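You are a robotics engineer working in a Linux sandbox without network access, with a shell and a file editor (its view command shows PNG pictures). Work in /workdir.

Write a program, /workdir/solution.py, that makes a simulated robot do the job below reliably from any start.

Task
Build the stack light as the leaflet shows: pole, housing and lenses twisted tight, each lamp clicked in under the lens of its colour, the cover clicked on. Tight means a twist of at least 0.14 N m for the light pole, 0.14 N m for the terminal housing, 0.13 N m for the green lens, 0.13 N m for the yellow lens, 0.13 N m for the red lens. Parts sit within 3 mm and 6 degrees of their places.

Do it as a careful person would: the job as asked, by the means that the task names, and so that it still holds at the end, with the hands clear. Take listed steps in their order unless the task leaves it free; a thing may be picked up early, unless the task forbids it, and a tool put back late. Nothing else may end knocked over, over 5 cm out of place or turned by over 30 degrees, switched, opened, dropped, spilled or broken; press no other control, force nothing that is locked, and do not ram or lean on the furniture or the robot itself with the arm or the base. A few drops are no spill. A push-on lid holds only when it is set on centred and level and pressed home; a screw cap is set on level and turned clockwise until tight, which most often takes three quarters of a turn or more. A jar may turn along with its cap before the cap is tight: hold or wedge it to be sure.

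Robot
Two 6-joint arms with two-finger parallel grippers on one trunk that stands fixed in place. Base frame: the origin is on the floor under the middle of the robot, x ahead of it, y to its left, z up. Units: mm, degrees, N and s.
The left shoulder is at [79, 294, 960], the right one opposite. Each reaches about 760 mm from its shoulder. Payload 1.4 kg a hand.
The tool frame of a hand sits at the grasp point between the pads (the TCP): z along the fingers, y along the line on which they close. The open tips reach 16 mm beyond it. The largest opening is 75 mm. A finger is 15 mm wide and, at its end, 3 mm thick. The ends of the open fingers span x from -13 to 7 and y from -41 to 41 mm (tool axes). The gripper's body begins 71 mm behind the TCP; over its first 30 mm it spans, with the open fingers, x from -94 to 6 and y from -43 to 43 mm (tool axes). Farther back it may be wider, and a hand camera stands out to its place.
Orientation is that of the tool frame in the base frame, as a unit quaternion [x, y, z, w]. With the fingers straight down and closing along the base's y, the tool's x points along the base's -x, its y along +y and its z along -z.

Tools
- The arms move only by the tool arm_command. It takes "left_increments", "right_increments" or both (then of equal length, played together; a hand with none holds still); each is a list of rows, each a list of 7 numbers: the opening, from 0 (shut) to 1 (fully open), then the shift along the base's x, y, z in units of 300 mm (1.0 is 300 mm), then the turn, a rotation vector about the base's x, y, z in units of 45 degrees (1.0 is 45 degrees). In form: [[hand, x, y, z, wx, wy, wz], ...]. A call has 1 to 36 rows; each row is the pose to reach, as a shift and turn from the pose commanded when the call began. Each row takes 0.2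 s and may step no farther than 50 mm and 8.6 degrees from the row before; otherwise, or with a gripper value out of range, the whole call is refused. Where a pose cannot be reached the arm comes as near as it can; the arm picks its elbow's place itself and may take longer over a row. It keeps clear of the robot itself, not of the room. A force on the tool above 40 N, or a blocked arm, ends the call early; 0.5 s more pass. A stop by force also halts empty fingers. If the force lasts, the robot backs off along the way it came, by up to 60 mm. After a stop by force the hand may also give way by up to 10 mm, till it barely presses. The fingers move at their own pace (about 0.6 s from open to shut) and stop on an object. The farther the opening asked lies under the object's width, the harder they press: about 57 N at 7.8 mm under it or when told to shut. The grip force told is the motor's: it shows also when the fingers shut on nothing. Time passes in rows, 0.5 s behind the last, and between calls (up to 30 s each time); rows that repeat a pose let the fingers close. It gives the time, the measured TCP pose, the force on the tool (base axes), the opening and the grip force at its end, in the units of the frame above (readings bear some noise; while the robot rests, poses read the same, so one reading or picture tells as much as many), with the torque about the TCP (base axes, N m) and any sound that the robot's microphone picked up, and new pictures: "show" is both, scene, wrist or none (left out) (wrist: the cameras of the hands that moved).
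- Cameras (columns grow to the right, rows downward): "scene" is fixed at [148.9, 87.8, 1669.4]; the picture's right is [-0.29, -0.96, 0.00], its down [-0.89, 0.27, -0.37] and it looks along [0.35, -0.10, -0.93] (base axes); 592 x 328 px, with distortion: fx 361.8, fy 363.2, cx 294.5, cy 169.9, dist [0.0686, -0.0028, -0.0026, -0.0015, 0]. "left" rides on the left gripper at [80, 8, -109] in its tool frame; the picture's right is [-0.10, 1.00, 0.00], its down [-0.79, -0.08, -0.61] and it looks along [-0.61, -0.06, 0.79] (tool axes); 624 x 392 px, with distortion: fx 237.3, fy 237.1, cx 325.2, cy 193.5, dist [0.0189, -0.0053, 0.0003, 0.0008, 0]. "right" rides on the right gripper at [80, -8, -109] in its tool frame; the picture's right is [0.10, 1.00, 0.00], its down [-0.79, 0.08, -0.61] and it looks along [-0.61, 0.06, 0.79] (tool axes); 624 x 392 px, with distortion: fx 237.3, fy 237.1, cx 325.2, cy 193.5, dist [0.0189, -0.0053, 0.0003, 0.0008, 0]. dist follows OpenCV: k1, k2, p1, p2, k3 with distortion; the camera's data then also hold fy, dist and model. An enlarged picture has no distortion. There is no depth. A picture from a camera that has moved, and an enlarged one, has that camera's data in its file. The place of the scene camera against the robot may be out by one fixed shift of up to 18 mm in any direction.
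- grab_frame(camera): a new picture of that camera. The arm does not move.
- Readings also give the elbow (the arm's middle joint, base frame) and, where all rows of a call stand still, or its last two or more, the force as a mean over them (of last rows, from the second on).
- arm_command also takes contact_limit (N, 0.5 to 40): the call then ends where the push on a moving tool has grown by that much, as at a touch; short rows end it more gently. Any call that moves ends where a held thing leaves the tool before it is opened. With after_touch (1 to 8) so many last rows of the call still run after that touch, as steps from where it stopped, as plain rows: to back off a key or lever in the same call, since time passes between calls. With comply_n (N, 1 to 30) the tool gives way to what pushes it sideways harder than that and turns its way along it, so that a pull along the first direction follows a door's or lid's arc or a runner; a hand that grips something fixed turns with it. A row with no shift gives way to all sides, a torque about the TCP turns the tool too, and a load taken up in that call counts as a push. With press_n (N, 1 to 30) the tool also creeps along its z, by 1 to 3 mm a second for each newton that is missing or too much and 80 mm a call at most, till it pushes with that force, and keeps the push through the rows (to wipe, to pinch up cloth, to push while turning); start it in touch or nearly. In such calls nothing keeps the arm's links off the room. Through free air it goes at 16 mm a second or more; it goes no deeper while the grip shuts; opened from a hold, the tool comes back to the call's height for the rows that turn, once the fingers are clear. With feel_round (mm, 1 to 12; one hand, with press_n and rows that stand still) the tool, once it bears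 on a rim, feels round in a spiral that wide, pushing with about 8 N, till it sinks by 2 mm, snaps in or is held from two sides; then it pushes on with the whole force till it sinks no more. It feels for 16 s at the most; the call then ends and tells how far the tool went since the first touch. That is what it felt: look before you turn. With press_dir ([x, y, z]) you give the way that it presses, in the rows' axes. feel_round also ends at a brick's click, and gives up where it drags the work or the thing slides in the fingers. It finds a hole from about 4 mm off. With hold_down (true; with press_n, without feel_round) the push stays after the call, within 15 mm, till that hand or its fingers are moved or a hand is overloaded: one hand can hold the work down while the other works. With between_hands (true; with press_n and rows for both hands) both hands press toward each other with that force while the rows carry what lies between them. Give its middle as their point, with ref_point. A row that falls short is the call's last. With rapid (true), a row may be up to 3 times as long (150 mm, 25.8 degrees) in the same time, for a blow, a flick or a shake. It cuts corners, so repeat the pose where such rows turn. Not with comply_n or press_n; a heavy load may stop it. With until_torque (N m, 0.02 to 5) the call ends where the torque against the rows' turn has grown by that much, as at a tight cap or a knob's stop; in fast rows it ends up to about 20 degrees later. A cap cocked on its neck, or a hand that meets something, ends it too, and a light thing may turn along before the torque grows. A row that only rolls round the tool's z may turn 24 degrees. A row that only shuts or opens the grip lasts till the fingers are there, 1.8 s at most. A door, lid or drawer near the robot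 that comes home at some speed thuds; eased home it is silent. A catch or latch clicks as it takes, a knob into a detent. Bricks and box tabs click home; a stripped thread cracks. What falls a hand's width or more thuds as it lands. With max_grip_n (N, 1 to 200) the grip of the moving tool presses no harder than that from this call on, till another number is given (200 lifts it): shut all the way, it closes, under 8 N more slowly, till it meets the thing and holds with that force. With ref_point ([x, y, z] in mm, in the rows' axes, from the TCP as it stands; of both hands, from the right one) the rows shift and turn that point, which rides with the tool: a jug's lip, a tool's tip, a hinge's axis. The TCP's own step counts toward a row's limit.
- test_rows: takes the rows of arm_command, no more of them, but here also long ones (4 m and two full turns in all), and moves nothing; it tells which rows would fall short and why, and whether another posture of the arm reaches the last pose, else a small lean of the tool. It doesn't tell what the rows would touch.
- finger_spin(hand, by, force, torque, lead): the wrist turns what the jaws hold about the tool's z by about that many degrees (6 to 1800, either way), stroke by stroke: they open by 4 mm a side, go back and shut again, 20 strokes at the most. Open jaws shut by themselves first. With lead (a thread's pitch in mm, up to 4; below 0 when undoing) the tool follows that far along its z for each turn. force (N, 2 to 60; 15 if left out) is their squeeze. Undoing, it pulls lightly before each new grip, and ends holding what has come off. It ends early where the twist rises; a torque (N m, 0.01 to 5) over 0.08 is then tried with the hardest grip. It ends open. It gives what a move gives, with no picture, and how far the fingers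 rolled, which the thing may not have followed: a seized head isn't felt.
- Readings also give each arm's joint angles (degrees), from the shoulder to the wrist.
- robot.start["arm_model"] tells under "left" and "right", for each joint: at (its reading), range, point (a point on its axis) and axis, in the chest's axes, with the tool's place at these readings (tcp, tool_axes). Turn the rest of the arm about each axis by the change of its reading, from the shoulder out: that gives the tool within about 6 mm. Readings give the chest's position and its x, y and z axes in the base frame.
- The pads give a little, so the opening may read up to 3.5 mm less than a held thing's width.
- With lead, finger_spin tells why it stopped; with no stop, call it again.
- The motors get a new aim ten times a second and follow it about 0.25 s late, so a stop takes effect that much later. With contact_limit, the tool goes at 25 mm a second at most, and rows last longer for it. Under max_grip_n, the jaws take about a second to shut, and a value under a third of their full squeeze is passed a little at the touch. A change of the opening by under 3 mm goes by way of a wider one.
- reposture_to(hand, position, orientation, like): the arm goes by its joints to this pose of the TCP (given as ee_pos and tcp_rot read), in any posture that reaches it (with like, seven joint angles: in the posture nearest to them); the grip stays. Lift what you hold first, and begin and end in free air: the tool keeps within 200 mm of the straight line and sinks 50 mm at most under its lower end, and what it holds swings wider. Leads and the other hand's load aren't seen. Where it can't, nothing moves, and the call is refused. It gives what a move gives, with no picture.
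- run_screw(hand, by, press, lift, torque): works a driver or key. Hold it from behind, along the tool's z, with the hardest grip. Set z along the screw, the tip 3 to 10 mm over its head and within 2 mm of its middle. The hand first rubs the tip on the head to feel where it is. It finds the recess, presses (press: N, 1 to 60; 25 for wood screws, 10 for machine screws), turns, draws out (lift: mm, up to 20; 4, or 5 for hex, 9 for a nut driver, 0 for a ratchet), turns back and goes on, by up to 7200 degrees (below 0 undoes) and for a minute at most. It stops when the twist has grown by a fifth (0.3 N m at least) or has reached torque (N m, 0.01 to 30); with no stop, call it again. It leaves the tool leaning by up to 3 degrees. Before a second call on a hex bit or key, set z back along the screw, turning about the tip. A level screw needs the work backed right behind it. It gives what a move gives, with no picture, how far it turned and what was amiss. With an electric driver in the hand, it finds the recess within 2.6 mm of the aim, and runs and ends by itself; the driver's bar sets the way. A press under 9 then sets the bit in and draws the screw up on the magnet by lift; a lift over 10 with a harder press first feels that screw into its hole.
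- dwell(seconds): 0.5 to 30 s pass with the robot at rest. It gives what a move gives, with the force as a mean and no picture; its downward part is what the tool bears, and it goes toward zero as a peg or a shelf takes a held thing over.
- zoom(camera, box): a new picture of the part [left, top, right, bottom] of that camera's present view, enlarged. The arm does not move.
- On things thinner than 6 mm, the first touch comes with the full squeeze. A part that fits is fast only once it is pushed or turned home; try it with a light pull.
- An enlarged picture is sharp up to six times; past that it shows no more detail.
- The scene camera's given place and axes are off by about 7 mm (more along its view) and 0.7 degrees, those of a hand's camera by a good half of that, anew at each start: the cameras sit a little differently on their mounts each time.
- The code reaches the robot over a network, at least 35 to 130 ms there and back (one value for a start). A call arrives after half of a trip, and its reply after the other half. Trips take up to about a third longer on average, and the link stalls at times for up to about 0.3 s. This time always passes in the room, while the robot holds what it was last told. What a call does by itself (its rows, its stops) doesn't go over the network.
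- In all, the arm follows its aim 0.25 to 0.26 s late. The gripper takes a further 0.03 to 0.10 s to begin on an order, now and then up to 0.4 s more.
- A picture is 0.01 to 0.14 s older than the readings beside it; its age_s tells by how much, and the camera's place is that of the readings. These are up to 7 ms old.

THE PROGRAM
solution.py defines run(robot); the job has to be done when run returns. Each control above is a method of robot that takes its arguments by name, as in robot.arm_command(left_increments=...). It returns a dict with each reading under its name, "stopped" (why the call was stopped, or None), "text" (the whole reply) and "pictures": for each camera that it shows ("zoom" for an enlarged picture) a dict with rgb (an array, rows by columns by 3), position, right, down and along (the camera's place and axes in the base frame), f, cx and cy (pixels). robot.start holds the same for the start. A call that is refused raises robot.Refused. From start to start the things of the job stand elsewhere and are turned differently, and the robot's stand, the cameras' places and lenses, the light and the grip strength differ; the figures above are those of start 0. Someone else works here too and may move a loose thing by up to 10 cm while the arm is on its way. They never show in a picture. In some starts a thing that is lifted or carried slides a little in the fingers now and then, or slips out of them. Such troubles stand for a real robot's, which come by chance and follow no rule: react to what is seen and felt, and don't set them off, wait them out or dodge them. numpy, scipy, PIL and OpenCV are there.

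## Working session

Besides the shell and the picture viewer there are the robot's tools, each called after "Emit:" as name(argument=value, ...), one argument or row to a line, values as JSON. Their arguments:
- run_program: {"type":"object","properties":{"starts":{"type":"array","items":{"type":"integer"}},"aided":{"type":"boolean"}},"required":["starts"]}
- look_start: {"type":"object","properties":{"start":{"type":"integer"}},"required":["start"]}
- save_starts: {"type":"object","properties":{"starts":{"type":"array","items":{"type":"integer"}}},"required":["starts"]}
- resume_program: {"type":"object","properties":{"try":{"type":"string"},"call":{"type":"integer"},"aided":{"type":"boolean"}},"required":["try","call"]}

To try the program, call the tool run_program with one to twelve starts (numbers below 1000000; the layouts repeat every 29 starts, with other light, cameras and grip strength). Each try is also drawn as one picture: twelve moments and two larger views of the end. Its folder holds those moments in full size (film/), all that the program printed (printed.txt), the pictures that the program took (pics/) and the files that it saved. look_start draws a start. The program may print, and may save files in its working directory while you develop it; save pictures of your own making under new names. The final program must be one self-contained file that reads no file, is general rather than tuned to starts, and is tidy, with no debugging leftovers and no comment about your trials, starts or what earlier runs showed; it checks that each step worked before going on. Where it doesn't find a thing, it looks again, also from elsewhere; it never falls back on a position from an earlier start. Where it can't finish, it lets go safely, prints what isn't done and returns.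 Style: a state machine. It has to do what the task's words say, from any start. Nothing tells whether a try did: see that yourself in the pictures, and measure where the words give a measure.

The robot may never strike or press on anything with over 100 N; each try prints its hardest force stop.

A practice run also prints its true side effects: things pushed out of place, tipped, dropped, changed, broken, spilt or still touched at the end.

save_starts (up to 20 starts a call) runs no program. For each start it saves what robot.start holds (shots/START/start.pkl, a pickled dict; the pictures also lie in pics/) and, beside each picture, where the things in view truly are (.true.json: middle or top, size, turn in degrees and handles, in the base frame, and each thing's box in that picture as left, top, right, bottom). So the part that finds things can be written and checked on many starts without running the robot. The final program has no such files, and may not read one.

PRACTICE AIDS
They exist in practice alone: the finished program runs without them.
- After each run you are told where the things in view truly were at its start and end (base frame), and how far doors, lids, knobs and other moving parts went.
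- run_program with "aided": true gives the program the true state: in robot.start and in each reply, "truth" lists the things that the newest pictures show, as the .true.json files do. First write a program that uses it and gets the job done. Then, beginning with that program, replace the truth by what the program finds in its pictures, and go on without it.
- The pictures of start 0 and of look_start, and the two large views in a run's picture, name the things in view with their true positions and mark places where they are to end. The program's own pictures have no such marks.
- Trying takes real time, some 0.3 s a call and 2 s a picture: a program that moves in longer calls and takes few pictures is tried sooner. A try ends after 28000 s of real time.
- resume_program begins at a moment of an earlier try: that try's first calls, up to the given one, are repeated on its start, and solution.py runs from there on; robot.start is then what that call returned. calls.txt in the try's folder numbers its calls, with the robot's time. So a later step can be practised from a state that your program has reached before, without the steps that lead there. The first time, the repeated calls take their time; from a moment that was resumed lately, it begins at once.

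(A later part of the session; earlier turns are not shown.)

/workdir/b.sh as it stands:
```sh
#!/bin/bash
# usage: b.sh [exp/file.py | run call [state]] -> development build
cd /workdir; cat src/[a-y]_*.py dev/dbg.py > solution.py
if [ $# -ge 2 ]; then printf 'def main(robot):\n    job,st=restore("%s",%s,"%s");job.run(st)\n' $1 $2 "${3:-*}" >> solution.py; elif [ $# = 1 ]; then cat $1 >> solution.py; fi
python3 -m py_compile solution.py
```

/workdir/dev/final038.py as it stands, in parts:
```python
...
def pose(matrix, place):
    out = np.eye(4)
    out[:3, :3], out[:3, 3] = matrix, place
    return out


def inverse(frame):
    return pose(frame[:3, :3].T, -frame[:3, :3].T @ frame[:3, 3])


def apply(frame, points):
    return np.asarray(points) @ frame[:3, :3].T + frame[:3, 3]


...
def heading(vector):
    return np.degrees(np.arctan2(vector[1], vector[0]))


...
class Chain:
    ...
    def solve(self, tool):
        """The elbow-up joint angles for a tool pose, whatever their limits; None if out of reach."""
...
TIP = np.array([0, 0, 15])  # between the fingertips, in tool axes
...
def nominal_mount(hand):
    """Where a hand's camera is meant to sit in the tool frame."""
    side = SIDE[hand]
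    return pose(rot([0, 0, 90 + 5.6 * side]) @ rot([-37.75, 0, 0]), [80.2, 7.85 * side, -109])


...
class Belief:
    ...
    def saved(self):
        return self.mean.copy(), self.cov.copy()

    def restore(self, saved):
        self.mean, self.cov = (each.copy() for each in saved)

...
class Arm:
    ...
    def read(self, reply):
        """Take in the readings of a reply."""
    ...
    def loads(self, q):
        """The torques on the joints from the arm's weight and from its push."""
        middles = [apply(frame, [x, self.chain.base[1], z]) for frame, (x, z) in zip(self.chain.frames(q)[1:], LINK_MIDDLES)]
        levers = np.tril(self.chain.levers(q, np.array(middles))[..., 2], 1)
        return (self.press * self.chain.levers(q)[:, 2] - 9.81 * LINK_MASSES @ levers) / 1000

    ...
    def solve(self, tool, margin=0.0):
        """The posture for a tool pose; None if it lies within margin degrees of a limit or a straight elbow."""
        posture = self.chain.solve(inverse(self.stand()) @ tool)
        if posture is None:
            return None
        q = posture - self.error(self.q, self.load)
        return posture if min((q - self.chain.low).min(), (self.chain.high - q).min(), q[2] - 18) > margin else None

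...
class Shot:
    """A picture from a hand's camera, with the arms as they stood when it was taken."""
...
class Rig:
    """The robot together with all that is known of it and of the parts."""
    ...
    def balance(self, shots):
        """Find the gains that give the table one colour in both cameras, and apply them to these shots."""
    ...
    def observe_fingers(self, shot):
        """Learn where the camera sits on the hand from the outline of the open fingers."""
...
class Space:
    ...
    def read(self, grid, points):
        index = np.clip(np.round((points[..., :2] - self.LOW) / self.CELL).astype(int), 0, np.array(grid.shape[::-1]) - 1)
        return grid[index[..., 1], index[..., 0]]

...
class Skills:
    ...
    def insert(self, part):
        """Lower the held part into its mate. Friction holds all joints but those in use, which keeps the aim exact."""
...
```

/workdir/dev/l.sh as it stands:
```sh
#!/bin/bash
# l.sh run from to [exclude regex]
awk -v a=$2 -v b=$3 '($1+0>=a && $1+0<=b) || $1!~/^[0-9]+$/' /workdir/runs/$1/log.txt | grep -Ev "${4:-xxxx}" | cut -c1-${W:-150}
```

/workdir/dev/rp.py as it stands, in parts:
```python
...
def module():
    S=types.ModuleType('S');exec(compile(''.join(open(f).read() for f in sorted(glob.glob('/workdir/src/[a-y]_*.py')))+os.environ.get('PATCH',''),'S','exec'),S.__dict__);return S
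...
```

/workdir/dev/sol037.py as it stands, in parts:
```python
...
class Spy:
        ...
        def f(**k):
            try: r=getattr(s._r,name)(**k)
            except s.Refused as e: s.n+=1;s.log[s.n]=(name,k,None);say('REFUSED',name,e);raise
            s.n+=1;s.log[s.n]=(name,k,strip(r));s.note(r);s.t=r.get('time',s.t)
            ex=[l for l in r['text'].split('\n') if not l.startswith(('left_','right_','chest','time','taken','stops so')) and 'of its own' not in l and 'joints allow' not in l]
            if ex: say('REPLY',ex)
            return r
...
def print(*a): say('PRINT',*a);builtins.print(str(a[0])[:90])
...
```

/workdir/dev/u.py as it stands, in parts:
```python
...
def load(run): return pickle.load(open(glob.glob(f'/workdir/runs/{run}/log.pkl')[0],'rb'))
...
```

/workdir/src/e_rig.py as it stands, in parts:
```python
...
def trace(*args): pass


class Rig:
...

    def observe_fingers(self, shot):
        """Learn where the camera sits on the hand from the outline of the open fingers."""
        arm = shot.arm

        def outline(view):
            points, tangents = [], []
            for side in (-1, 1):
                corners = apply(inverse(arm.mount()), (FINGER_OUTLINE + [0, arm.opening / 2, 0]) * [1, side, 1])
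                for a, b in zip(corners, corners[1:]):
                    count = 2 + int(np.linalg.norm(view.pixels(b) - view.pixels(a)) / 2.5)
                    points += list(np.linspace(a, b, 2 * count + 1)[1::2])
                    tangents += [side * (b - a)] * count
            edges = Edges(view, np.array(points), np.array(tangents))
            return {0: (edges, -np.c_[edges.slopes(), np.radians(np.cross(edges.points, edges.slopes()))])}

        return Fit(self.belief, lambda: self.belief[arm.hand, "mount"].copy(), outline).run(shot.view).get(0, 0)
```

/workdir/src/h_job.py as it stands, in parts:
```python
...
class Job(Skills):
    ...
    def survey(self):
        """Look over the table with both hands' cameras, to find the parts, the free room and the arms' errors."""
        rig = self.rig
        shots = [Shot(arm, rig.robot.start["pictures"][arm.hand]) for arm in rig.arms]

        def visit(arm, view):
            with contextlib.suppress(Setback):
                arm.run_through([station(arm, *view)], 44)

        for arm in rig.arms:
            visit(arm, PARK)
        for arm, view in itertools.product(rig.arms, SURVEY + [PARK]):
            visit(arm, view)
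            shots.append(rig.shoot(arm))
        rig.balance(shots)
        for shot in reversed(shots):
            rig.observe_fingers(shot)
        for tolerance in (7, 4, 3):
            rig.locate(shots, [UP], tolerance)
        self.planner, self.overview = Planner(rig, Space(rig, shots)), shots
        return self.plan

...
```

```bash
cd /workdir && cp dev/final038.py solution.py; dev/l.sh 039_start1043 38 60 | tail -42; ls runs/039_start1043/pics | tail -30 | tr '\n' ' '; cat runs/038_start1043/pics/056_zoom.json; ls runs/038_start1043
```

```text
38 65s obs left x1.0 F1.00 P0.63 H1.00 g1.00 G1.00 C1.00
38 65s obs left x1.0 F1.00 H0.97 g1.00 G0.99 y0.93 Y0.94 R0.95 C1.00
38 65s obs left x1.0 H0.89 g1.00 G1.00 y0.87 Y0.94 r1.00 R0.96 C1.00
38 65s obs left x1.0 F1.00 P0.83 H1.00 g1.00 C1.00
38 65s obs left x1.0 F0.97 P0.79 H0.98 g1.00 G1.00 y0.84 C1.00
38 65s obs left x1.0 F1.00 H1.00 g1.00 Y1.00 R1.00 C1.00
38 65s obs left x1.0 F1.00 P0.76 H1.00 G0.97 y0.79 Y0.97 r1.00 R0.94 C1.00
38 65s obs left x1.0 F1.00 P0.68 H1.00 g1.00 G0.99 y1.00 C1.00
38 65s obs left x1.0 r1.00 R0.97 C1.00
38 65s obs right x1.0 F1.00 P1.00 H1.00 g1.00 G1.00 y0.83 Y0.94 r1.00 C1.00
38 65s obs right x1.0 F1.00 P0.91 g1.00 G0.99 y0.89 r1.00 R0.91 C1.00
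38 65s obs right x1.0 F1.00 P0.85 g1.00 G1.00 r1.00 R0.88 C1.00
38 65s obs right x1.0 F1.00 P1.00 H0.99 G0.97 y0.86 Y0.93 r1.00
38 65s obs right x1.0 F1.00 P0.75 H1.00 g1.00 G0.99 y0.88 Y0.98 r1.00 C1.00
38 65s obs right x1.0 F0.99 P0.81 H1.00 g1.00 G0.99 y0.50 Y0.95 R1.00
38 65s obs right x1.0 F1.00 P0.88 H1.00 g1.00 G1.00 y0.68 Y1.00 r1.00 R0.89
38 65s obs right x1.0 F1.00 H1.00 g1.00 G1.00 y0.70 Y1.00 R0.90 C1.00
38 65s obs right x1.0 G1.00 Y1.00 r1.00 R0.91
38 65s STATE plan F  F1 P1 H2 g2 G2 y2 Y2 r3 R3 C2
38 65s STATE fetch F  F1 P1 H2 g2 G2 y2 Y2 r3 R3 C2
38 65s STATE pick F F left t25>25 [315.  90. 740.   0.   0.   1.] F1 P1 H2 g2 G2 y2 Y2 r3 R3 C2
40 99s obs left x1.0 F0.94 P0.95 H0.98 g1.00 G0.99 Y1.00 R1.00 C1.00
41 99s obs left x1.5 F0.94 P0.92 H0.94 g1.00 G0.99 Y1.00 r1.00 R1.00 C1.00
41 99s pickmiss [ 0.14  3.83 71.56]
43 102s obs left x1.4 F0.93 P1.00 H0.91 g1.00 G0.99 C1.00
43 102s pickmiss [ 0.07 -0.47 29.15]
45 108s settle l [ 0.01 -0.16 -0.01 -0.22 -0.02  0.13] [ 0.99 -1.21  1.25] 2.0 [8.28 4.39 0.95] 0.0
46 112s settle l [ 0.03 -0.22  0.11 -0.32  0.16 -0.05] [ 1.11 -0.59  1.27] 2.0 [8.27 4.39 0.95] 0.0
47 112s obs left x1.4 F0.91 H0.88 g1.00 G1.00 C1.00
47 112s pickmiss [ 0.41 -0.58  0.92]
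48 114s clasp 33.2 34.0
49 117s STATE set_down F  F2 P1 H2 g2 G2 y2 Y2 r3 R3 C2
51 119s obs left x1.0 F0.94 P0.84 H1.00 g1.00 G1.00 Y0.90 R1.00 C1.00
52 119s obs left x1.4 F0.95 P0.91 H0.98 g1.00 G0.98 Y0.93 R0.99 C1.00
52 119s inhand [11.25 -0.23 28.1  -0.43  0.01 -0.91]
54 122s obs left x1.0 F0.85 P0.86 H0.98 g1.00 G1.00 R1.00 C1.00
59 131s obs left x1.4 F0.95 P0.91 H1.00 g1.00 G1.00 r1.00 C1.00
59 131s STATE plan F  F2 P1 H2 g2 G3 y2 Y2 r3 R3 C2
59 131s STATE fetch F  F2 P1 H2 g2 G3 y2 Y2 r3 R3 C2
59 131s STATE plan F  F2 P1 H2 g2 G3 y2 Y2 r3 R3 C2
59 131s STATE fetch P  F2 P1 H2 g2 G3 y2 Y2 r3 R3 C2
59 131s real 106.25 cpu 39.6
033_right.json 033_right.png 035_right.json 035_right.png 038_right.json 038_right.png 040_right.json 040_right.png 043_right.json 043_right.png 045_right.json 045_right.png 047_right.json 047_right.png 050_left.json 050_left.png 051_zoom.json 051_zoom.png 053_zoom.json 053_zoom.png 059_zoom.json 059_zoom.png 064_left.json 064_left.png 065_zoom.json 065_zoom.png 067_left.json 067_left.png 073_zoom.json 073_zoom.png {"position": [257.0, 141.0, 839.4], "right": [0.7235, 0.687, 0.0671], "down": [0.2513, -0.3527, 0.9014], "along": [0.6428, -0.6354, -0.4279], "f": 371.1, "cx": 316.7, "cy": 300.0, "age_s": 0.025}calls.txt
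film
film.png
pics
printed.txt
solution.py
```

```bash
cd /workdir && cat > dev/t40.py <<'E'
import sys,json,numpy as np
sys.path.insert(0,'/workdir/dev')
from final038 import *
np.set_printoptions(precision=1,suppress=True)
for run,ks in (('038_start1043',[56,68,81,108,119,145,172,198]),('039_start1043',[59])):
    for k in ks:
        j=json.load(open(f'runs/{run}/pics/{k:03d}_zoom.json'))
        cam=pose(np.array([j['right'],j['down'],j['along']]).T,j['position'])
        tool=cam@inverse(nominal_mount('left'))
        print(run,k,apply(tool,TIP),'tilt',np.degrees(np.arccos(-tool[2,2])).round(1),'jaw z',np.degrees(tool[2,1]).round(1),heading(tool[:3,1]).round(0))
E
python3 dev/t40.py; python3 - <<'E'
import cv2,numpy as np
a=[cv2.imread(f'/workdir/runs/{r}/pics/{k:03d}_zoom.png')[::-1,::-1] for r,k in (('038_start1043',56),('038_start1043',68),('038_start1043',172),('039_start1043',59))]
cv2.imwrite('/workdir/dev/v.png',np.clip(np.vstack([np.hstack(a[:2]),np.hstack(a[2:])])*1.6,0,255))
E
```

```text
038_start1043 56 [348.7  51.7 765.3] tilt 27.1 jaw z 1.3 49.0
038_start1043 68 [347.7  51.6 765.1] tilt 27.0 jaw z 1.2 49.0
038_start1043 81 [347.7  49.3 764.6] tilt 27.0 jaw z 1.0 49.0
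038_start1043 108 [347.9  49.7 765.4] tilt 27.1 jaw z 1.1 48.0
038_start1043 119 [348.5  50.3 765.6] tilt 27.4 jaw z 0.9 60.0
038_start1043 145 [349.2  51.8 765.3] tilt 27.0 jaw z 1.5 37.0
038_start1043 172 [347.4  52.3 763.7] tilt 26.9 jaw z 0.9 49.0
038_start1043 198 [379.8 169.9 768.4] tilt 26.5 jaw z 1.7 67.0
039_start1043 59 [353.6  48.6 761.3] tilt 27.2 jaw z 1.7 49.0[ WARN:0@0.231] global loadsave.cpp:1063 imwrite_ Unsupported depth image for selected encoder is fallbacked to CV_8U.
```

View /workdir/dev/v.png

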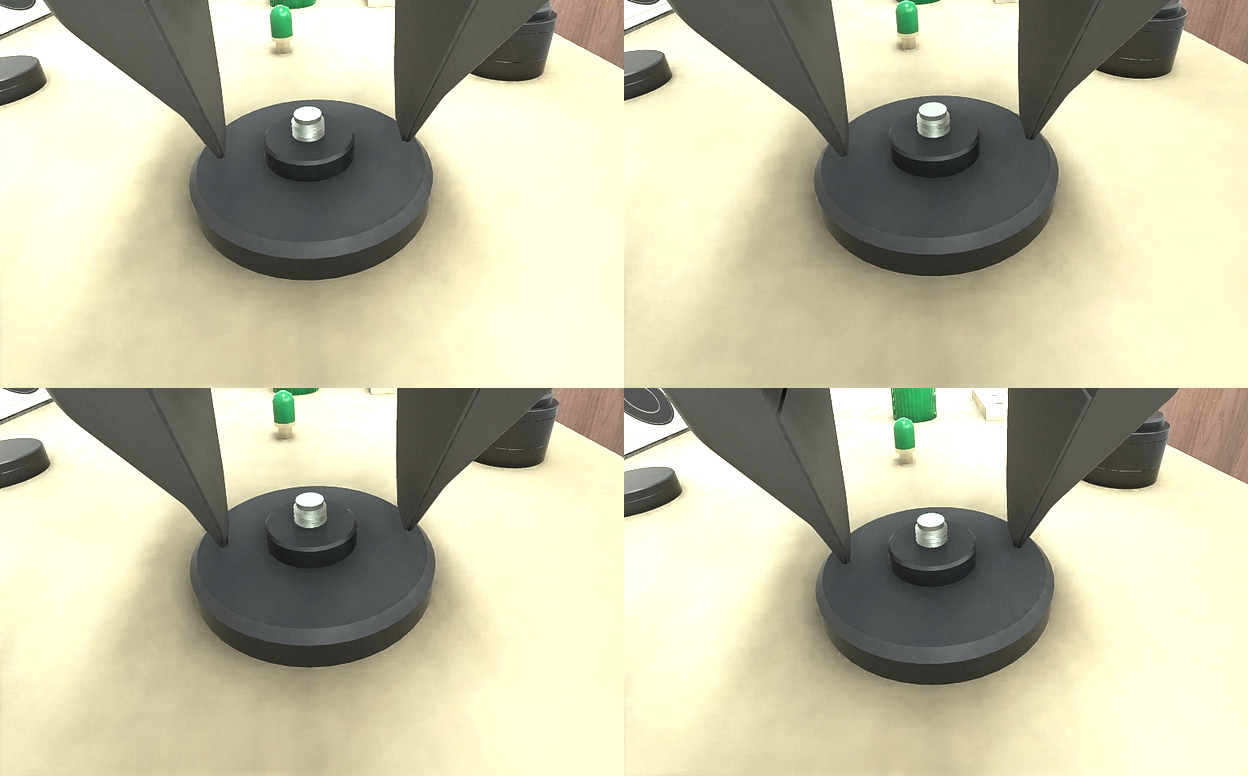

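```bash
cd /workdir && cat src/d_fit.py; sed -n 110,317p src/b_vision.py; cat dev/rp.py dev/u.py | head -80
```

```text
# ----------------------------------------------------------------- sensing


class Fit:
    """One Kalman update of the belief from the edges in a view.

    state() gives six numbers for each thing in the view; outline(view) gives, by index, a thing's
    edges and how they move with its six numbers.
    """
    MATCH = 0.45

    def __init__(self, belief, state, outline):
        self.belief, self.outline, self.prior = belief, outline, belief.mean.copy()
        self.slopes = belief.slopes(state)
        self.link = belief.cov @ self.slopes.T
        self.spread = self.slopes @ self.link
        self.evidence = {}
        self.moved = self.gain = self.doubt = None
        self.solve()

    def solve(self):
        size = len(self.spread)
        weight, pull = np.zeros((size, size)), np.zeros(size)
        for k, (block, vector) in self.evidence.items():
            weight[6 * k:6 * k + 6, 6 * k:6 * k + 6], pull[6 * k:6 * k + 6] = block, vector
        shrink = np.linalg.inv(np.eye(size) + weight @ self.spread)
        self.belief.mean = self.prior + self.link @ shrink @ pull
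        self.moved, self.gain = (self.spread @ shrink @ pull).reshape(-1, 6), shrink @ weight
        self.doubt = self.spread - self.spread @ self.gain @ self.spread

    def weigh(self, k, edges, slopes, offsets, weights, bias):
        """Note the evidence of one outline, which as a whole may be swollen, scaled or shifted by about bias pixels."""
        spokes = edges.pixels - edges.pixels.mean(0)
        scale = (edges.normals * spokes).sum(1) / np.linalg.norm(spokes, axis=1).mean()
        scale *= max(1, 0.5 * edges.density())
        design = np.c_[slopes, np.sign(edges.change[:, 0]), scale, edges.normals]
        normal = (design.T * weights) @ design + np.diag([0] * 6 + [bias ** -2] * 4)
        pull = (design.T * weights) @ offsets
        drop = normal[:6, 6:] @ np.linalg.inv(normal[6:, 6:])
        self.evidence[k] = normal[:6, :6] - drop @ normal[6:, :6], pull[:6] - drop @ pull[6:]

    def blur(self, k, slopes):
        """How many pixels a thing's edges may still be off."""
        doubt = self.doubt[6 * k:6 * k + 6, 6 * k:6 * k + 6]
        return np.sqrt(max(((slopes @ doubt) * slopes).sum(1).max(), 0))

    def catch(self, view):
        """Slide each uncertain outline over the view, clearest first; returns those that match nowhere."""
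        missing, outlines = set(), self.outline(view)
        for k in sorted(outlines, key=lambda k: -np.linalg.norm(outlines[k][0].change, axis=1).sum()):
            if k not in outlines or self.blur(k, outlines[k][1]) < 1.5:
                continue
            edges, slopes = outlines[k]
            blur = self.blur(k, slopes)
            span = np.arange(-int(min(3 * blur, 45)), int(min(3 * blur, 45)) + 1, 1.0)
            shifts = np.stack(np.meshgrid(span, span), -1).reshape(-1, 2)
            support = edges.support(shifts) - 0.015 * (shifts ** 2).sum(1) / blur ** 2
            if support.max() < 0.25:
                missing.add(k)
                continue
            offsets = edges.normals @ shifts[support.argmax()] + slopes @ self.moved[k]
            self.weigh(k, edges, slopes, offsets, np.full(len(edges), 1 / len(edges)), 1.0)
            self.solve()
            outlines = self.outline(view)
        return missing

    def refine(self, view, reach, skip):
        """Pull the outlines onto the edges within reach pixels; returns the share of each that then fits."""
        found = {}
        for k, (edges, slopes) in self.outline(view).items():
            offsets, trust = edges.locate(reach)
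            found[k] = edges, slopes, offsets + slopes @ self.moved[k], trust
        for scale in (reach / 2, reach / 3, reach / 4):
            self.evidence = {}
            for k, (edges, slopes, offsets, trust) in found.items():
                if k not in skip:
                    weights = trust ** 2 / (1 + ((offsets - slopes @ self.moved[k]) / scale) ** 2)
                    self.weigh(k, edges, slopes, offsets, weights * min(1, 100 / len(edges)) / (reach / 4) ** 2, 0.2)
            self.solve()
        scores = {}
        for k, (edges, slopes, offsets, trust) in found.items():
            fits = (trust > 0) & (abs(offsets - slopes @ self.moved[k]) < max(1, 0.35 * edges.density()))
            scores[k] = np.average(fits, weights=np.minimum(np.linalg.norm(edges.change, axis=1), 0.7))
        return scores

    def run(self, view):
        views = [view]
        while views[0].focal > 420:
            views.insert(0, views[0].halved())
        skip = self.catch(views[0])
        for picture, reach in [(views[0], 5), (views[0], 4)] + [(each, 3) for each in views] + [(view, 2)]:
            scores = self.refine(picture, reach, skip)
        scores = self.refine(view, 2, {k for k, score in scores.items() if score < self.MATCH})
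        self.belief.cov -= self.link @ self.gain @ self.link.T
        self.belief.cov = (self.belief.cov + self.belief.cov.T) / 2
        return scores

def sample(image, pixels, method=cv2.INTER_LINEAR):
    pixels = pixels.astype(np.float32)
    return cv2.remap(image, pixels[..., 0], pixels[..., 1], method, borderMode=cv2.BORDER_REPLICATE)


def grown(mask, radius):
    """A mask widened by so many pixels, or narrowed if that is below 0."""
    disc = cv2.getStructuringElement(cv2.MORPH_ELLIPSE, (2 * abs(radius) + 1,) * 2)
    return (cv2.dilate if radius > 0 else cv2.erode)(mask.astype(np.uint8), disc) > 0


def inset(mask):
    """How many pixels each pixel lies inside a mask."""
    return cv2.distanceTransform(mask.astype(np.uint8), cv2.DIST_L2, cv2.DIST_MASK_PRECISE)


class View:
    """A picture without distortion, with its pinhole model."""

    def __init__(self, rgb, focal, centre):
        self.rgb, self.focal, self.centre = rgb.astype(np.float32), focal, centre
        self.size = np.array(rgb.shape[1::-1])
        self.tones = tones(cv2.GaussianBlur(self.rgb, (0, 0), 0.8))
        self.light = cv2.GaussianBlur((self.rgb / 255) ** 2.2, (0, 0), 0.6)

    @classmethod
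    def of(cls, picture, gains):
        rgb, focal, cx, cy = picture["rgb"], picture["f"], picture["cx"], picture["cy"]
        if picture.get("dist") is not None:
            real, ideal = (np.array([[focal, 0, cx], [0, fy, cy], [0, 0, 1]]) for fy in (picture["fy"], focal))
            grid = cv2.initUndistortRectifyMap(real, np.array(picture["dist"]), None, ideal, rgb.shape[1::-1],
                                               cv2.CV_32FC2)[0]
            rgb = sample(rgb, grid, cv2.INTER_CUBIC)
        return cls(rgb * gains, focal, np.array([cx, cy]) - 0.5)

    def materials(self):
        """What each pixel seems to be made of."""
        bright, red, yellow = np.moveaxis(self.tones - TONES[TABLE], -1, 0)
        tests = {GREEN: red < -0.35, RED: red > 0.65, YELLOW: yellow > 0.45,
                 TABLE: (abs(red) < 0.06) & (abs(yellow) < 0.06) & (abs(bright + 0.22) < 0.45),
                 BLACK: bright < -0.42, STEEL: (yellow < -0.06) & (bright < 0.55)}
        return np.select(list(tests.values()), list(tests), OTHER).astype(np.uint8)

    def halved(self):
        small = cv2.resize(self.rgb, None, fx=0.5, fy=0.5, interpolation=cv2.INTER_AREA)
        return View(small, self.focal / 2, (self.centre - 0.5) / 2)

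    def pixels(self, points):
        return points[..., :2] / points[..., 2:] * self.focal + self.centre

    def rays(self, pixels):
        return np.concatenate([(pixels - self.centre) / self.focal, np.ones(pixels.shape[:-1] + (1,))], -1)

    def contains(self, pixels, margin=5):
        return (pixels > margin).all(-1) & (pixels < self.size - 1 - margin).all(-1)


def hit_solid(profile, base, axis, rays):
    """The depth at which rays from the origin meet a solid of revolution, and the material there."""
    depth, material = np.full(len(rays), np.inf), np.zeros(len(rays), int)
    radius, height = profile[:, :2].max(0)
    middle, length = base + axis * height / 2, (rays * rays).sum(1)
    near = middle @ middle - (rays @ middle) ** 2 / length < radius ** 2 + height ** 2 / 4 + 1
    if near.any():
        z0, dz = -base @ axis, (rays[near] @ axis)[:, None]
        a, b, c = length[near, None] - dz ** 2, -(rays[near] @ base)[:, None] - z0 * dz, base @ base - z0 ** 2
        (r1, h1), (r2, h2) = profile[:-1, :2].T, profile[1:, :2].T
        with np.errstate(all="ignore"):
            slope = (r2 - r1) / (h2 - h1)
            r0 = r1 + slope * (z0 - h1)
            qa, qb, qc = a - (slope * dz) ** 2, b - r0 * slope * dz, c - r0 ** 2
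            t = np.where(h1 == h2, (h1 - z0) / dz, (-qb - np.sqrt(qb * qb - qa * qc)) / qa)
            z, r = z0 + t * dz, np.sqrt(a * t * t + 2 * b * t + c)
            met = np.where(h1 == h2, (r - r1) * (r - r2) <= 0, (z >= h1) & (z <= h2)) & (t > 0)
        t = np.where(met, t, np.inf)
        depth[near], material[near] = t.min(1), profile[1:, 2][t.argmin(1)]
    return depth, material


def hit_hull(planes, rays):
    """The depth at which rays from the origin meet a convex body."""
    slope = rays @ planes[:, :3].T
    with np.errstate(all="ignore"):
        t = -planes[:, 3] / slope
    enter, leave = np.where(slope < 0, t, 0).max(1), np.where(slope > 0, t, np.inf).min(1)
    return np.where(enter < leave, enter, np.inf)


def contours(profile, base, axis, step):
    """Points and tangents of a solid's silhouette and colour borders, as seen from the origin."""
    height = -base @ axis
    toward = -base - height * axis
    distance, e1 = np.linalg.norm(toward), unit(toward)
    e2 = np.cross(axis, e1)
    run = np.diff(profile[:, :2], axis=0)
    offset = -run[:, 1] * profile[:-1, 0] - run[:, 0] * (height - profile[:-1, 1])
    points, tangents = [], []
    for i, (radius, z, material) in enumerate(profile[1:-1], 1):
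        angle = np.linspace(-np.pi, np.pi, int(2 * np.pi * radius / step) + 4, endpoint=False)
        below, above = (run[k, 1] * distance * np.cos(angle) + offset[k] > 0 for k in (i - 1, i))
        angle = angle[(below != above) | (below & (material != profile[i + 1, 2]))][:, None]
        points.append(base + axis * z + radius * (np.cos(angle) * e1 + np.sin(angle) * e2))
        tangents.append(np.cos(angle) * e2 - np.sin(angle) * e1)
        count = int(np.hypot(*run[i]) / step + 0.7)
        if count and abs(offset[i]) < run[i, 1] * distance:
            cosine = -offset[i] / (run[i, 1] * distance)
            along = profile[i, :2] + run[i] * (np.arange(count)[:, None] + 0.5) / count
            for side in (-1, 1):
                out = cosine * e1 + side * np.sqrt(1 - cosine ** 2) * e2
                points.append(base + along[:, 1:] * axis + along[:, :1] * out)
                tangents.append(np.tile(run[i, 0] * out + run[i, 1] * axis, (count, 1)))
    return np.vstack(points), np.vstack(tangents)


class Edges:
    """Points on model edges with their pixels and normals, and the change of tone expected across each."""

    def __init__(self, view, points, tangents):
        keep = (points[:, 2] > 20) & view.contains(view.pixels(points))
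        self.view, self.points, self.pixels = view, points[keep], view.pixels(points[keep])
        self.normals = unit(1e3 * (view.pixels(self.points + 1e-3 * tangents[keep]) - self.pixels)[:, ::-1] * [1, -1])
        self.change, self.shiny = np.tile(TONES[TABLE] - TONES[BLACK], (len(self), 1)), np.zeros(len(self), bool)

    def __len__(self):
        return len(self.points)

    def keep(self, chosen):
        self.points, self.pixels, self.normals = self.points[chosen], self.pixels[chosen], self.normals[chosen]
        self.change, self.shiny = self.change[chosen], self.shiny[chosen]

    def density(self):
        """How many pixels make a millimetre."""
        return self.view.focal / self.points[:, 2].mean()

    def slopes(self):
        """How far each edge moves along its normal when its point moves."""
        sink = -(self.normals * self.points[:, :2]).sum(1) / self.points[:, 2]
        return np.c_[self.normals, sink] * self.view.focal / self.points[:, 2:]

    def merit(self, steps, some=slice(None)):
        """How well steps of tone suit the edges. Between pale things hue counts most; metal may mirror anything."""
        sharpness = self.shiny[some] * 0.8 * np.tanh(np.linalg.norm(steps, axis=2) / 0.25)
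        stress = np.where(abs(self.change[some, :1]) < 0.25, [0.25, 1, 1], 1)
        steps, change = steps * stress, self.change[some] * stress
        size = np.linalg.norm(change, axis=1)
        along = (steps * change).sum(2) / size
        agreement = np.tanh(1.8 * along / size) * np.clip(along / (np.linalg.norm(steps, axis=2) + 0.02), 0, 1)
        return np.maximum(agreement, sharpness)

    def support(self, shifts):
        """For each shift of the whole outline, how well it lies on fitting edges."""
        some = slice(0, None, 1 + len(self) // 150)
        pixels, across = self.pixels[some] + shifts[:, None], 1.5 * self.normals[some]
        steps = sample(self.view.tones, pixels + across) - sample(self.view.tones, pixels - across)
        return self.merit(steps, some).mean(1)

    def locate(self, reach):
        """How far along its normal each edge really lies, and how much to trust that (0 if not found)."""
        places = np.arange(-reach - 3, reach + 3.01, 0.5)
        line = self.pixels[:, None] + self.normals[:, None] * places[:, None]
        rows, tone = np.arange(len(self)), sample(self.view.tones, line).swapaxes(0, 1)
        merit = self.merit(tone[9:-3] - tone[3:-9]).T
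        best = (merit * np.exp(-0.5 * (places[6:-6] / (reach + 1)) ** 2)).argmax(1)
        light = sample(self.view.light, line, cv2.INTER_CUBIC)[rows[:, None], best[:, None] + np.arange(13)]
        before, after = light[:, 2], light[:, 10]
        rise = ((light[:, 2:] - light[:, :-2]) * (after - before)[:, None]).sum(2)
        peak = rise[:, 1:-1].argmax(1) + 1
        a, b, c = rise[rows, peak - 1], rise[rows, peak], rise[rows, peak + 1]
        glare = 0.2 * (after - before).sum(1) / ((after + before).sum(1) + 1e-3)
        offset = places[best + peak + 1] + 0.25 * (a - c) / np.minimum(a - 2 * b + c, -1e-12) + glare
        found = (merit[rows, best] > 0.2) & (b >= a) & (b >= c)
        contrast = merit[rows, best] * np.linalg.norm(self.change, axis=1)
        return np.where(found, offset, 0), found * np.clip(contrast / 0.6, 0.2, 1)


class Scene:
    """Solids of revolution (profile, base, axis) before a camera, and convex bodies that may hide them."""

    def __init__(self, solids, bodies):
        self.solids, self.bodies = solids, [ConvexHull(points).equations for points in bodies]

    def cast(self, rays):
        """The depth and material of what each ray meets first."""
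        shape, rays = rays.shape[:-1], rays.reshape(-1, 3)
        depth, material = np.full(len(rays), np.inf), np.full(len(rays), TABLE)
        hits = [hit_solid(*solid, rays) for solid in self.solids]
        for hit, kind in hits + [(hit_hull(planes, rays), HIDDEN) for planes in self.bodies]:
            material = np.where(hit < depth, kind, material)
            depth = np.minimum(hit, depth)
        return depth.reshape(shape), material.reshape(shape)

    def mask(self, view):
        """The pixels that show any of it."""
        depth = self.cast(view.rays(lattice((1, 1), view.size, 3)))[0]
        return sample(np.isfinite(depth).astype(np.float32), (lattice((0, 0), view.size) - 1) / 3) > 0

    def edges(self, view, solid):
        """The edges of a solid that should show clearly in the view."""
        profile, base, axis = solid
        edges = Edges(view, *contours(profile, base, axis, 2.5 * max(base[2], 80) / view.focal))
        if len(edges):
            across = edges.pixels + edges.normals * np.array([-2, -0.15, 0.15, 2])[:, None, None]
            depth, kind = self.cast(view.rays(across))
            edges.change, edges.shiny = TONES[kind[2]] - TONES[kind[1]], np.isin(kind, (STEEL, BEIGE)).any(0)
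            edges.keep((abs(depth[1:3].min(0) - edges.points[:, 2]) < 5) & (kind[0] == kind[1]) & (kind[2] == kind[3])
                       & (kind != HIDDEN).all(0) & (np.linalg.norm(edges.change, axis=1) > 0.15))
        return edges
"""rp.py tag run[:from-to]... : open-loop replay of the recorded rig operations with the present sources"""
from u import *
import os,types
np.set_printoptions(precision=2,suppress=True,linewidth=200,legacy='1.25')
def module():
    S=types.ModuleType('S');exec(compile(''.join(open(f).read() for f in sorted(glob.glob('/workdir/src/[a-y]_*.py')))+os.environ.get('PATCH',''),'S','exec'),S.__dict__);return S
def short(p):
    n=getattr(p,'name',p);return {'light foot':'F','light pole':'P','terminal housing':'H','top cover':'C'}.get(n) or (n[0].upper() if 'lens' in n else n[0])
def replay(S,run,stop=1e9,hook=None):
    L=load(run);OPS=pickle.load(open(f'/workdir/runs/{run}/ops.pkl','rb'));os.makedirs(f'/tmp/rp/{run}',exist_ok=True)
    rig=S.Rig(types.SimpleNamespace(start=L[0][2]));N={p.name:p for p in rig.parts}|{a.hand:a for a in rig.arms}|{None:None};shots={};out=[];cur={};truth={};state=''
    def trace(kind,*a):
        if kind=='observe': cur['obs']=a
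        if kind=='JUMP': cur['jump']=a
    S.trace=trace
    for n,op,a in OPS:
        if n>stop: break
        for t in (L[n][2] or {}).get('truth',[]): truth[t['name'].replace(' insert','')]=t
        if op=='state': state=a
        elif op=='__init__' and a:
            p=L[0][2]['pictures'][a[1]] if a[0]==0 else {**list(L[n][2]['pictures'].values())[0],'rgb':pic(run,n)};shots[a]=S.Shot(N[a[1]],p)
            for k in [k for k in shots if k[0]<n-40]: del shots[k]
        elif op=='read': N[a[0]].press=a[1];N[a[0]].read(L[n][2])
        elif op=='strain': N[a].strain()
        elif op=='doubt': rig.doubt(N[a[0]],*a[1])
        elif op=='lose': rig.lose(N[a])
        elif op=='balance': rig.balance([shots[k] for k in a])
        elif op=='observe_fingers': rig.observe_fingers(shots[a])
        elif op=='locate': rig.locate([shots[k] for k in a[0]],[S.UP] if len(a[1])==1 or len(a[1][0])==1 else S.RESTS,a[1][-1])
        elif op=='put':
            p,h=N[a[0]],N[a[1]];b,ax=rig.place(p)
            if h is None: b,ax=[*b[:2],740],S.UP
            elif isinstance(h,S.Part): s,ax=rig.seat(p);b=s+ax*rig.gap(p)[0]
            rig.put(p,h,b,ax,*a[4])
            if isinstance(h,S.Arm): rig.belief[p][[1,4]]=0
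        elif op=='track':
            cur.clear();sh,p=shots[a[0]],N[a[1]];sc=rig.track(sh,p);_,outline,parts,_=cur['obs'];im=np.clip(sh.view.rgb,0,255).astype(np.uint8)
            for k,(e,_) in outline(sh.view).items():
                q=parts[k];d,w=e.locate(4);px=sh.view.focal/e.points[:,2].mean();sp=e.pixels-e.pixels.mean(0);outw=np.sign((sp*e.normals).sum(1));b,ax=rig.place(q)
                c=S.apply(S.inverse(sh.arm.camera()),[b,b+ax*q.height]);u=S.unit(np.diff(sh.view.pixels(c),axis=0)[0]);nn=e.normals*outw[:,None];cs=nn@u;sn=nn@[u[1],-u[0]]
                med=lambda m:np.median((d*outw)[m&(w>0)])/px if (m&(w>0)).sum()>5 else np.nan
                t=truth.get(q.name)
                out.append(dict(run=run,n=n,state=state,part=short(q),main=q is p,hold='t' if q.holder is None else 's' if isinstance(q.holder,S.Part) else 'h' if q.holder.hand==sh.arm.hand else 'o',px=px,score=sc.get(q,np.nan),
                  side=(med(sn>.9)+med(sn<-.9))/2,top=med(cs>.7),bot=med(cs<-.7),jump=cur.get('jump') if q is p else None,err=b+ax*q.height/2-t['centre'] if t else None,gap=rig.gap(q) if q.under and q.under.found else None,z=t and t['centre'][2]))
                for pt,dd,ww in zip(e.pixels,d,w): cv2.circle(im,tuple(int(a) for a in pt*16),7,(255,0,255) if ww==0 else (0,255,255) if abs(dd)<1 else (0,0,255),-1,cv2.LINE_AA,4)
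            cv2.imwrite(f'/tmp/rp/{run}/o{n:04d}.jpg',im[::-1,::-1,::-1],[1,90])
            if hook: hook(n,rig,sh,sc)
    return out,rig,shots
def one(r):
    run,_,stop=r.partition(':');return replay(module(),run,int(stop or 1e9))[0]
if __name__=='__main__':
    import multiprocessing as mp
    with mp.Pool(2) as P: out=sum(P.map(one,sys.argv[2:],1),[])
    pickle.dump(out,open(f'/tmp/rp/{sys.argv[1]}.pkl','wb'))
import pickle, numpy as np, cv2, glob, json, sys
def load(run): return pickle.load(open(glob.glob(f'/workdir/runs/{run}/log.pkl')[0],'rb'))
def sheet(ims,n=3,name='/workdir/dev/v.png',scale=1,rgb=True):
    H=max(i.shape[0] for i in ims);W=max(i.shape[1] for i in ims)
    ims=[np.pad(i,((0,H-i.shape[0]),(0,W-i.shape[1]),(0,0))) for i in ims]
    while len(ims)%n: ims.append(ims[0]*0)
    im=np.vstack([np.hstack(ims[i:i+n]) for i in range(0,len(ims),n)])
    if scale!=1: im=cv2.resize(im,None,fx=scale,fy=scale,interpolation=cv2.INTER_AREA if scale<1 else cv2.INTER_CUBIC)
    cv2.imwrite(name,im[:,:,::-1] if rgb else im)
def plot(series,title='',W=420,H=330,eq=False):
    im=np.full((H,W,3),255,np.uint8);P=np.vstack([np.c_[x,y] for x,y in series]);lo,hi=P.min(0),P.max(0);sp=hi-lo+1e-9
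    if eq: sp=np.array([W-50,H-45])*max(sp/[W-50,H-45])
    f=lambda x,y:(int(40+(x-lo[0])/sp[0]*(W-50)),int(H-25-(y-lo[1])/sp[1]*(H-45)))
    for d in(0,1):
        st=10**np.floor(np.log10(sp[d]/2));st*=2 if sp[d]/st>9 else 1
        for v in np.arange(np.ceil(lo[d]/st),hi[d]/st+.01)*st:
            a,b=(f(v,lo[1]),f(v,hi[1])) if d==0 else (f(lo[0],v),f(hi[0],v))
            cv2.line(im,a,b,(220,220,220));cv2.putText(im,f'{v:.3g}',(a[0]-8,H-8) if d==0 else (2,a[1]+3),0,.35,(0,0,0))
    for (x,y),c in zip(series,[(0,0,255),(255,0,0),(0,160,0),(0,0,0),(200,0,200),(0,180,180)]*3):
        for p in zip(x,y): cv2.circle(im,f(*p),2,c,-1)
    cv2.putText(im,title,(45,14),0,.5,(0,0,0));return im
import functools
@functools.lru_cache(None)
def picmap(run):
    L=load(run);ns=[n for n in sorted(L) if n and L[n][2] and L[n][2]['pictures']]
    fs=[f for f in sorted(glob.glob(f'/workdir/runs/{run}/pics/*.png'),key=lambda f:int(f.split('/')[-1].split('_')[0])) if '/000_' not in f]
```

```bash
cd /workdir && cat runs/038_start1043/pics/005_left.json; echo; cat > dev/t41.py <<'E'
"""t41.py run... : mount estimate from the fingers alone, shot by shot"""
from rp import *
import multiprocessing as mp
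S=module()
def pics(run,hand):
    fs=sorted(glob.glob(f'/workdir/runs/{run}/pics/*_{hand}.png'),key=lambda f:int(f.split('/')[-1].split('_')[0]))[:10]
    return [{**json.load(open(f[:-3]+'json')),'rgb':cv2.imread(f)[:,:,::-1]} for f in fs]
START=load('039_start1043')[0][2]
def shots_of(run):
    rig=S.Rig(types.SimpleNamespace(start=START));shots=[]
    for arm in rig.arms:
        for p in pics(run,arm.hand):
            cam=S.pose(np.array([p['right'],p['down'],p['along']]).T,p['position'])
            arm.q=arm.chain.solve(cam@S.inverse(S.nominal_mount(arm.hand)));arm.load=arm.loads(arm.q)
            shots.append(S.Shot(arm,p))
    rig.balance(shots);return rig,shots
if __name__=='__main__':
  for run in sys.argv[1:]:
    rig,shots=shots_of(run)
    for sh in reversed(shots[:10]):
        sc=rig.observe_fingers(sh);sl=rig.belief.slots[sh.arm.hand,'mount']
        print(run,sh.arm.hand,round(sc,2),rig.belief[sh.arm.hand,'mount'],np.sqrt(np.diag(rig.belief.cov)[sl]))
E
cd dev; python3 t41.py 038_start1043 039_start1043
```

```text
{"position": [355.2, 298.7, 1041.4], "right": [0.9858, 0.1676, 0.0116], "down": [0.1235, -0.77, 0.6261], "along": [0.1138, -0.6157, -0.7798], "f": 237.3, "cx": 325.2, "cy": 193.5, "fy": 237.1, "dist": [0.0189, -0.0053, 0.0003, 0.0008, 0], "model": "radial", "age_s": 0.033}
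038_start1043 left 0.51 [-0.86  5.77 -1.23 -0.52 -0.09 -0.14] [0.85 0.66 1.01 0.23 0.3  0.21]
038_start1043 left 0.51 [-0.76  5.56 -0.36 -0.58 -0.04 -0.17] [0.8  0.56 0.64 0.2  0.29 0.17]
038_start1043 left 0.43 [-0.76  5.56 -0.36 -0.58 -0.04 -0.17] [0.8  0.56 0.64 0.2  0.29 0.17]
038_start1043 left 0.51 [-0.92  5.44 -0.28 -0.63  0.03 -0.16] [0.77 0.51 0.61 0.19 0.28 0.15]
038_start1043 left 0.5 [-1.05  5.42 -0.26 -0.66  0.08 -0.2 ] [0.76 0.49 0.59 0.18 0.28 0.13]
038_start1043 left 0.3 [-1.05  5.42 -0.26 -0.66  0.08 -0.2 ] [0.76 0.49 0.59 0.18 0.28 0.13]
038_start1043 left 0.41 [-1.05  5.42 -0.26 -0.66  0.08 -0.2 ] [0.76 0.49 0.59 0.18 0.28 0.13]
038_start1043 left 0.46 [-1.13  5.33 -0.19 -0.69  0.12 -0.2 ] [0.74 0.47 0.57 0.17 0.27 0.12]
038_start1043 left 0.43 [-1.13  5.33 -0.19 -0.69  0.12 -0.2 ] [0.74 0.47 0.57 0.17 0.27 0.12]
038_start1043 left 0.51 [-1.25  5.24 -0.1  -0.73  0.17 -0.19] [0.73 0.45 0.56 0.17 0.27 0.11]
039_start1043 left 0.96 [ 1.38  3.27 11.17 -0.57  0.3   0.24] [0.52 0.24 0.39 0.13 0.21 0.09]
039_start1043 left 0.93 [ 1.32  3.22 11.2  -0.6   0.33  0.23] [0.41 0.18 0.27 0.09 0.17 0.07]
039_start1043 left 0.89 [ 1.25  3.2  11.2  -0.62  0.35  0.23] [0.36 0.15 0.23 0.08 0.14 0.06]
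039_start1043 left 0.93 [ 1.25  3.18 11.21 -0.63  0.36  0.23] [0.31 0.13 0.2  0.07 0.13 0.05]
039_start1043 left 0.99 [ 1.21  3.18 11.2  -0.63  0.37  0.23] [0.29 0.11 0.17 0.06 0.12 0.05]
039_start1043 left 0.77 [ 1.2   3.2  11.18 -0.62  0.38  0.23] [0.27 0.11 0.16 0.06 0.11 0.04]
039_start1043 left 0.87 [ 1.19  3.22 11.17 -0.62  0.38  0.22] [0.26 0.1  0.15 0.05 0.1  0.04]
039_start1043 left 0.97 [ 1.21  3.22 11.17 -0.62  0.37  0.23] [0.24 0.09 0.14 0.05 0.1  0.04]
039_start1043 left 0.89 [ 1.22  3.22 11.16 -0.62  0.37  0.23] [0.23 0.09 0.13 0.05 0.09 0.04]
039_start1043 left 1.0 [ 1.2   3.22 11.16 -0.62  0.37  0.22] [0.22 0.08 0.13 0.04 0.09 0.04]
```

```bash
cd /workdir && nproc; cat > dev/t42.py <<'E'
from t41 import *
def one(run):
    rig,shots=shots_of(run);out=[]
    for arm in rig.arms:
        own=[s for s in shots if s.arm.hand==arm.hand][::-1];before=rig.belief.saved();r=[]
        for g in (0,-14,-7,7,14):
            rig.belief[arm.hand,'mount'][2]=g
            sc=[rig.observe_fingers(s) for s in own];r.append(np.r_[np.mean(sc),rig.belief[arm.hand,'mount']]);rig.belief.restore(before)
        out.append((run,arm.hand,np.array(r)))
    return out
if __name__=='__main__':
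    runs=[f.split('/')[-1] for p in ('028','029','030','032','033','034','037','038') for f in sorted(glob.glob(f'/workdir/runs/{p}_*'))]
    with mp.Pool(3) as P: out=sum(P.map(one,runs,1),[])
    pickle.dump(out,open('/tmp/t42.pkl','wb'))
    for run,h,r in out:
        if r[0,0]<0.85 or np.ptp(r[:,3])>0.7 and abs(r[r[:,0].argmax(),3]-r[0,3])>0.5: print(run,h,r[:,0],r[:,3])
    best=np.array([r[r[:,0].argmax()] for _,_,r in out]);print(len(out),best.mean(0),best.std(0),best.min(0),best.max(0))
    d=np.array([(g-b[3],abs(r[k,3]-b[3])<1) for (_,_,r),b in zip(out,best) for k,g in enumerate((0,-14,-7,7,14))])
    for a in range(-28,28,4):
        m=(d[:,0]>=a)&(d[:,0]<a+4);print(a,m.sum(),d[m,1].mean().round(2) if m.any() else '',end=' | ')
E
cd dev; time OMP_NUM_THREADS=1 python3 t42.py
```

```text
2
028_start200 left [0.09 0.09 0.09 0.67 0.67] [-25.34 -25.67 -25.52  -1.35  -1.34]
028_start201 right [0.06 0.09 0.06 0.73 0.33] [ -7.09 -32.23 -10.48  -6.53  10.97]
028_start202 left [0.06 0.08 0.08 0.06 0.06] [  1.49 -21.21 -21.05   2.16   9.24]
028_start203 left [0.76 0.06 0.06 0.05 0.06] [  4.5  -26.58 -26.02   2.71   6.09]
028_start204 left [0.07 0.08 0.08 0.06 0.06] [ -3.   -22.57 -22.43  -1.78   8.89]
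028_start205 left [0.45 0.08 0.08 0.45 0.44] [ -4.22 -16.92 -16.8   -4.14  -3.63]
028_start206 left [0.06 0.07 0.06 0.06 0.05] [ -2.43 -13.4   -3.7    1.15   4.5 ]
028_start207 left [0.42 0.09 0.09 0.16 0.06] [ -7.55 -20.14 -19.99  -4.99   3.02]
028_start208 left [0.09 0.1  0.09 0.09 0.4 ] [-16.56 -16.78 -16.63 -16.44  -3.6 ]
028_start209 left [0.08 0.07 0.43 0.06 0.35] [-10.85 -28.07 -14.4    2.58  14.08]
028_start210 right [0.07 0.09 0.07 0.06 0.76] [ -6.39 -27.92  -8.53  -0.51  -3.43]
028_start211 left [0.83 0.83 0.83 0.83 0.83] [0.98 0.95 0.96 0.99 1.01]
029_start212 left [0.06 0.74 0.72 0.06 0.06] [-1.98  3.87  3.87 -0.76 -0.16]
029_start213 left [0.07 0.09 0.09 0.06 0.06] [ -1.11 -19.5  -19.38   1.29   1.93]
029_start214 left [0.06 0.09 0.08 0.06 0.06] [ -3.72 -26.81 -26.63   4.47   6.01]
029_start215 left [0.41 0.09 0.09 0.41 0.71] [-11.27 -24.82 -24.66 -11.14  -0.21]
029_start216 left [0.8  0.8  0.79 0.8  0.8 ] [1.47 1.43 1.46 1.48 1.5 ]
029_start217 right [0.07 0.08 0.4  0.06 0.06] [ -3.31 -28.92 -15.38   5.04   6.33]
029_start218 right [0.07 0.08 0.06 0.07 0.07] [ -5.92 -27.7   -7.36  -5.05  -4.57]
029_start219 left [0.08 0.07 0.08 0.07 0.69] [ -7.03 -26.31  -7.9   -3.35  -0.1 ]
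029_start220 left [0.18 0.18 0.18 0.41 0.4 ] [-23.85 -24.01 -23.94 -10.12 -10.04]
029_start221 left [0.82 0.45 0.82 0.82 0.82] [  2.52 -14.08   2.51   2.53   2.54]
029_start221 right [0.06 0.08 0.08 0.07 0.06] [-2.24 -9.46 -8.26  9.07 10.95]
029_start222 left [0.1  0.1  0.1  0.43 0.07] [-21.05 -21.32 -21.21  -7.51   8.24]
029_start223 right [0.76 0.08 0.08 0.76 0.76] [ -1.24 -26.01 -25.81  -1.23  -1.22]
038_start1043 left [0.46 0.02 0.45 0.92 0.92] [ -0.1  -14.    -0.95  11.16  11.17]
192 [ 0.85  0.02 -0.13 -0.33  0.02 -0.02  0.02] [0.18 2.61 2.36 6.49 0.27 0.38 0.26] [  0.07  -7.36  -7.19 -27.7   -0.72  -0.89  -0.65] [ 0.96 12.58  5.39 13.94  0.66  0.82  0.7 ]
-28 6 0.17 | -24 23 0.57 | -20 52 0.69 | -16 80 0.84 | -12 98 0.94 | -8 111 0.94 | -4 98 0.94 | 0 122 0.89 | 4 101 0.96 | 8 98 0.94 | 12 87 0.86 | 16 42 0.52 | 20 26 0.15 | 24 5 0.2 | 
real	2m7.864s
user	3m55.705s
sys	0m9.600s
```

```bash
cd /workdir && python3 - <<'E'
import re
p='src/e_rig.py';s=open(p).read()
s=s.replace('''    def observe_fingers(self, shot):
        """Learn where the camera sits on the hand from the outline of the open fingers."""
''','''    def calibrate(self, arm, shots):
        """Learn where an arm's camera sits on the hand, from whichever first guess at its distance fits best."""
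        before, fits = self.belief.saved(), []
        for guess in (0, -7, 7, -14, 14):
            self.belief[arm.hand, "mount"][2] = guess
            scores = [self.observe_fingers(shot) for shot in reversed(shots) if shot.arm.hand == arm.hand]
            fits.append((np.mean(scores), self.belief.saved()))
            self.belief.restore(before)
        self.belief.restore(max(fits, key=lambda fit: fit[0])[1])
        trace('calibrate', arm.hand, np.array([fit[0] for fit in fits]), self.belief[arm.hand, 'mount'])

    def observe_fingers(self, shot):
        """Fit the outline of the open fingers to a picture; returns how well it matched (0 to 1)."""
''')
open(p,'w').write(s)
p='src/h_job.py';s=open(p).read()
a='''        for shot in reversed(shots):
            rig.observe_fingers(shot)
'''
assert a in s
s=s.replace(a,'''        for arm in rig.arms:
            rig.calibrate(arm, shots)
''')
open(p,'w').write(s)
E
cat > dev/t43.py <<'E'
from t41 import *
def one(run):
    rig,shots=shots_of(run);out=[]
    if run<'030': shots=[s for k,s in enumerate(shots) if k%10<8]
    S.trace=lambda kind,*a: out.append((run,*[np.copy(x) for x in a]))
    for arm in rig.arms: rig.calibrate(arm,shots)
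    return out
if __name__=='__main__':
    runs=[f.split('/')[-1] for p in ('028','029','030','032','033','034','037','038') for f in sorted(glob.glob(f'/workdir/runs/{p}_*'))]
    with mp.Pool(2) as P: out=sum(P.map(one,runs,1),[])
    for run,h,sc,m in out:
        if sc.max()<0.8 or sc[0]<sc.max()-0.03: print(run,h,sc,m)
    M=np.array([m for *_,m in out]);print(len(M),M.mean(0),M.std(0),M.min(0),M.max(0),np.percentile([o[2].max() for o in out],[0,5,50]))
E
cd dev; time OMP_NUM_THREADS=1 python3 t43.py
```

```text
032_start236 left [0.87 0.47 0.92 0.47 0.92] [-1.65  2.32 13.94  0.1   0.1  -0.01]
038_start1043 left [0.46 0.45 0.92 0.02 0.92] [ 1.18  3.22 11.16 -0.62  0.38  0.22]
192 [ 0.02 -0.2   0.79  0.05 -0.02  0.03] [2.35 2.3  4.78 0.27 0.38 0.26] [-6.71 -7.18 -9.21 -0.66 -0.96 -0.65] [ 6.43  4.54 13.94  0.68  0.82  0.7 ] [0.84 0.87 0.91]
real	1m52.027s
user	3m31.866s
sys	0m5.424s
```

```bash
cd /workdir && ./b.sh && cp solution.py dev/sol040.py
```

```text
(no output)
```

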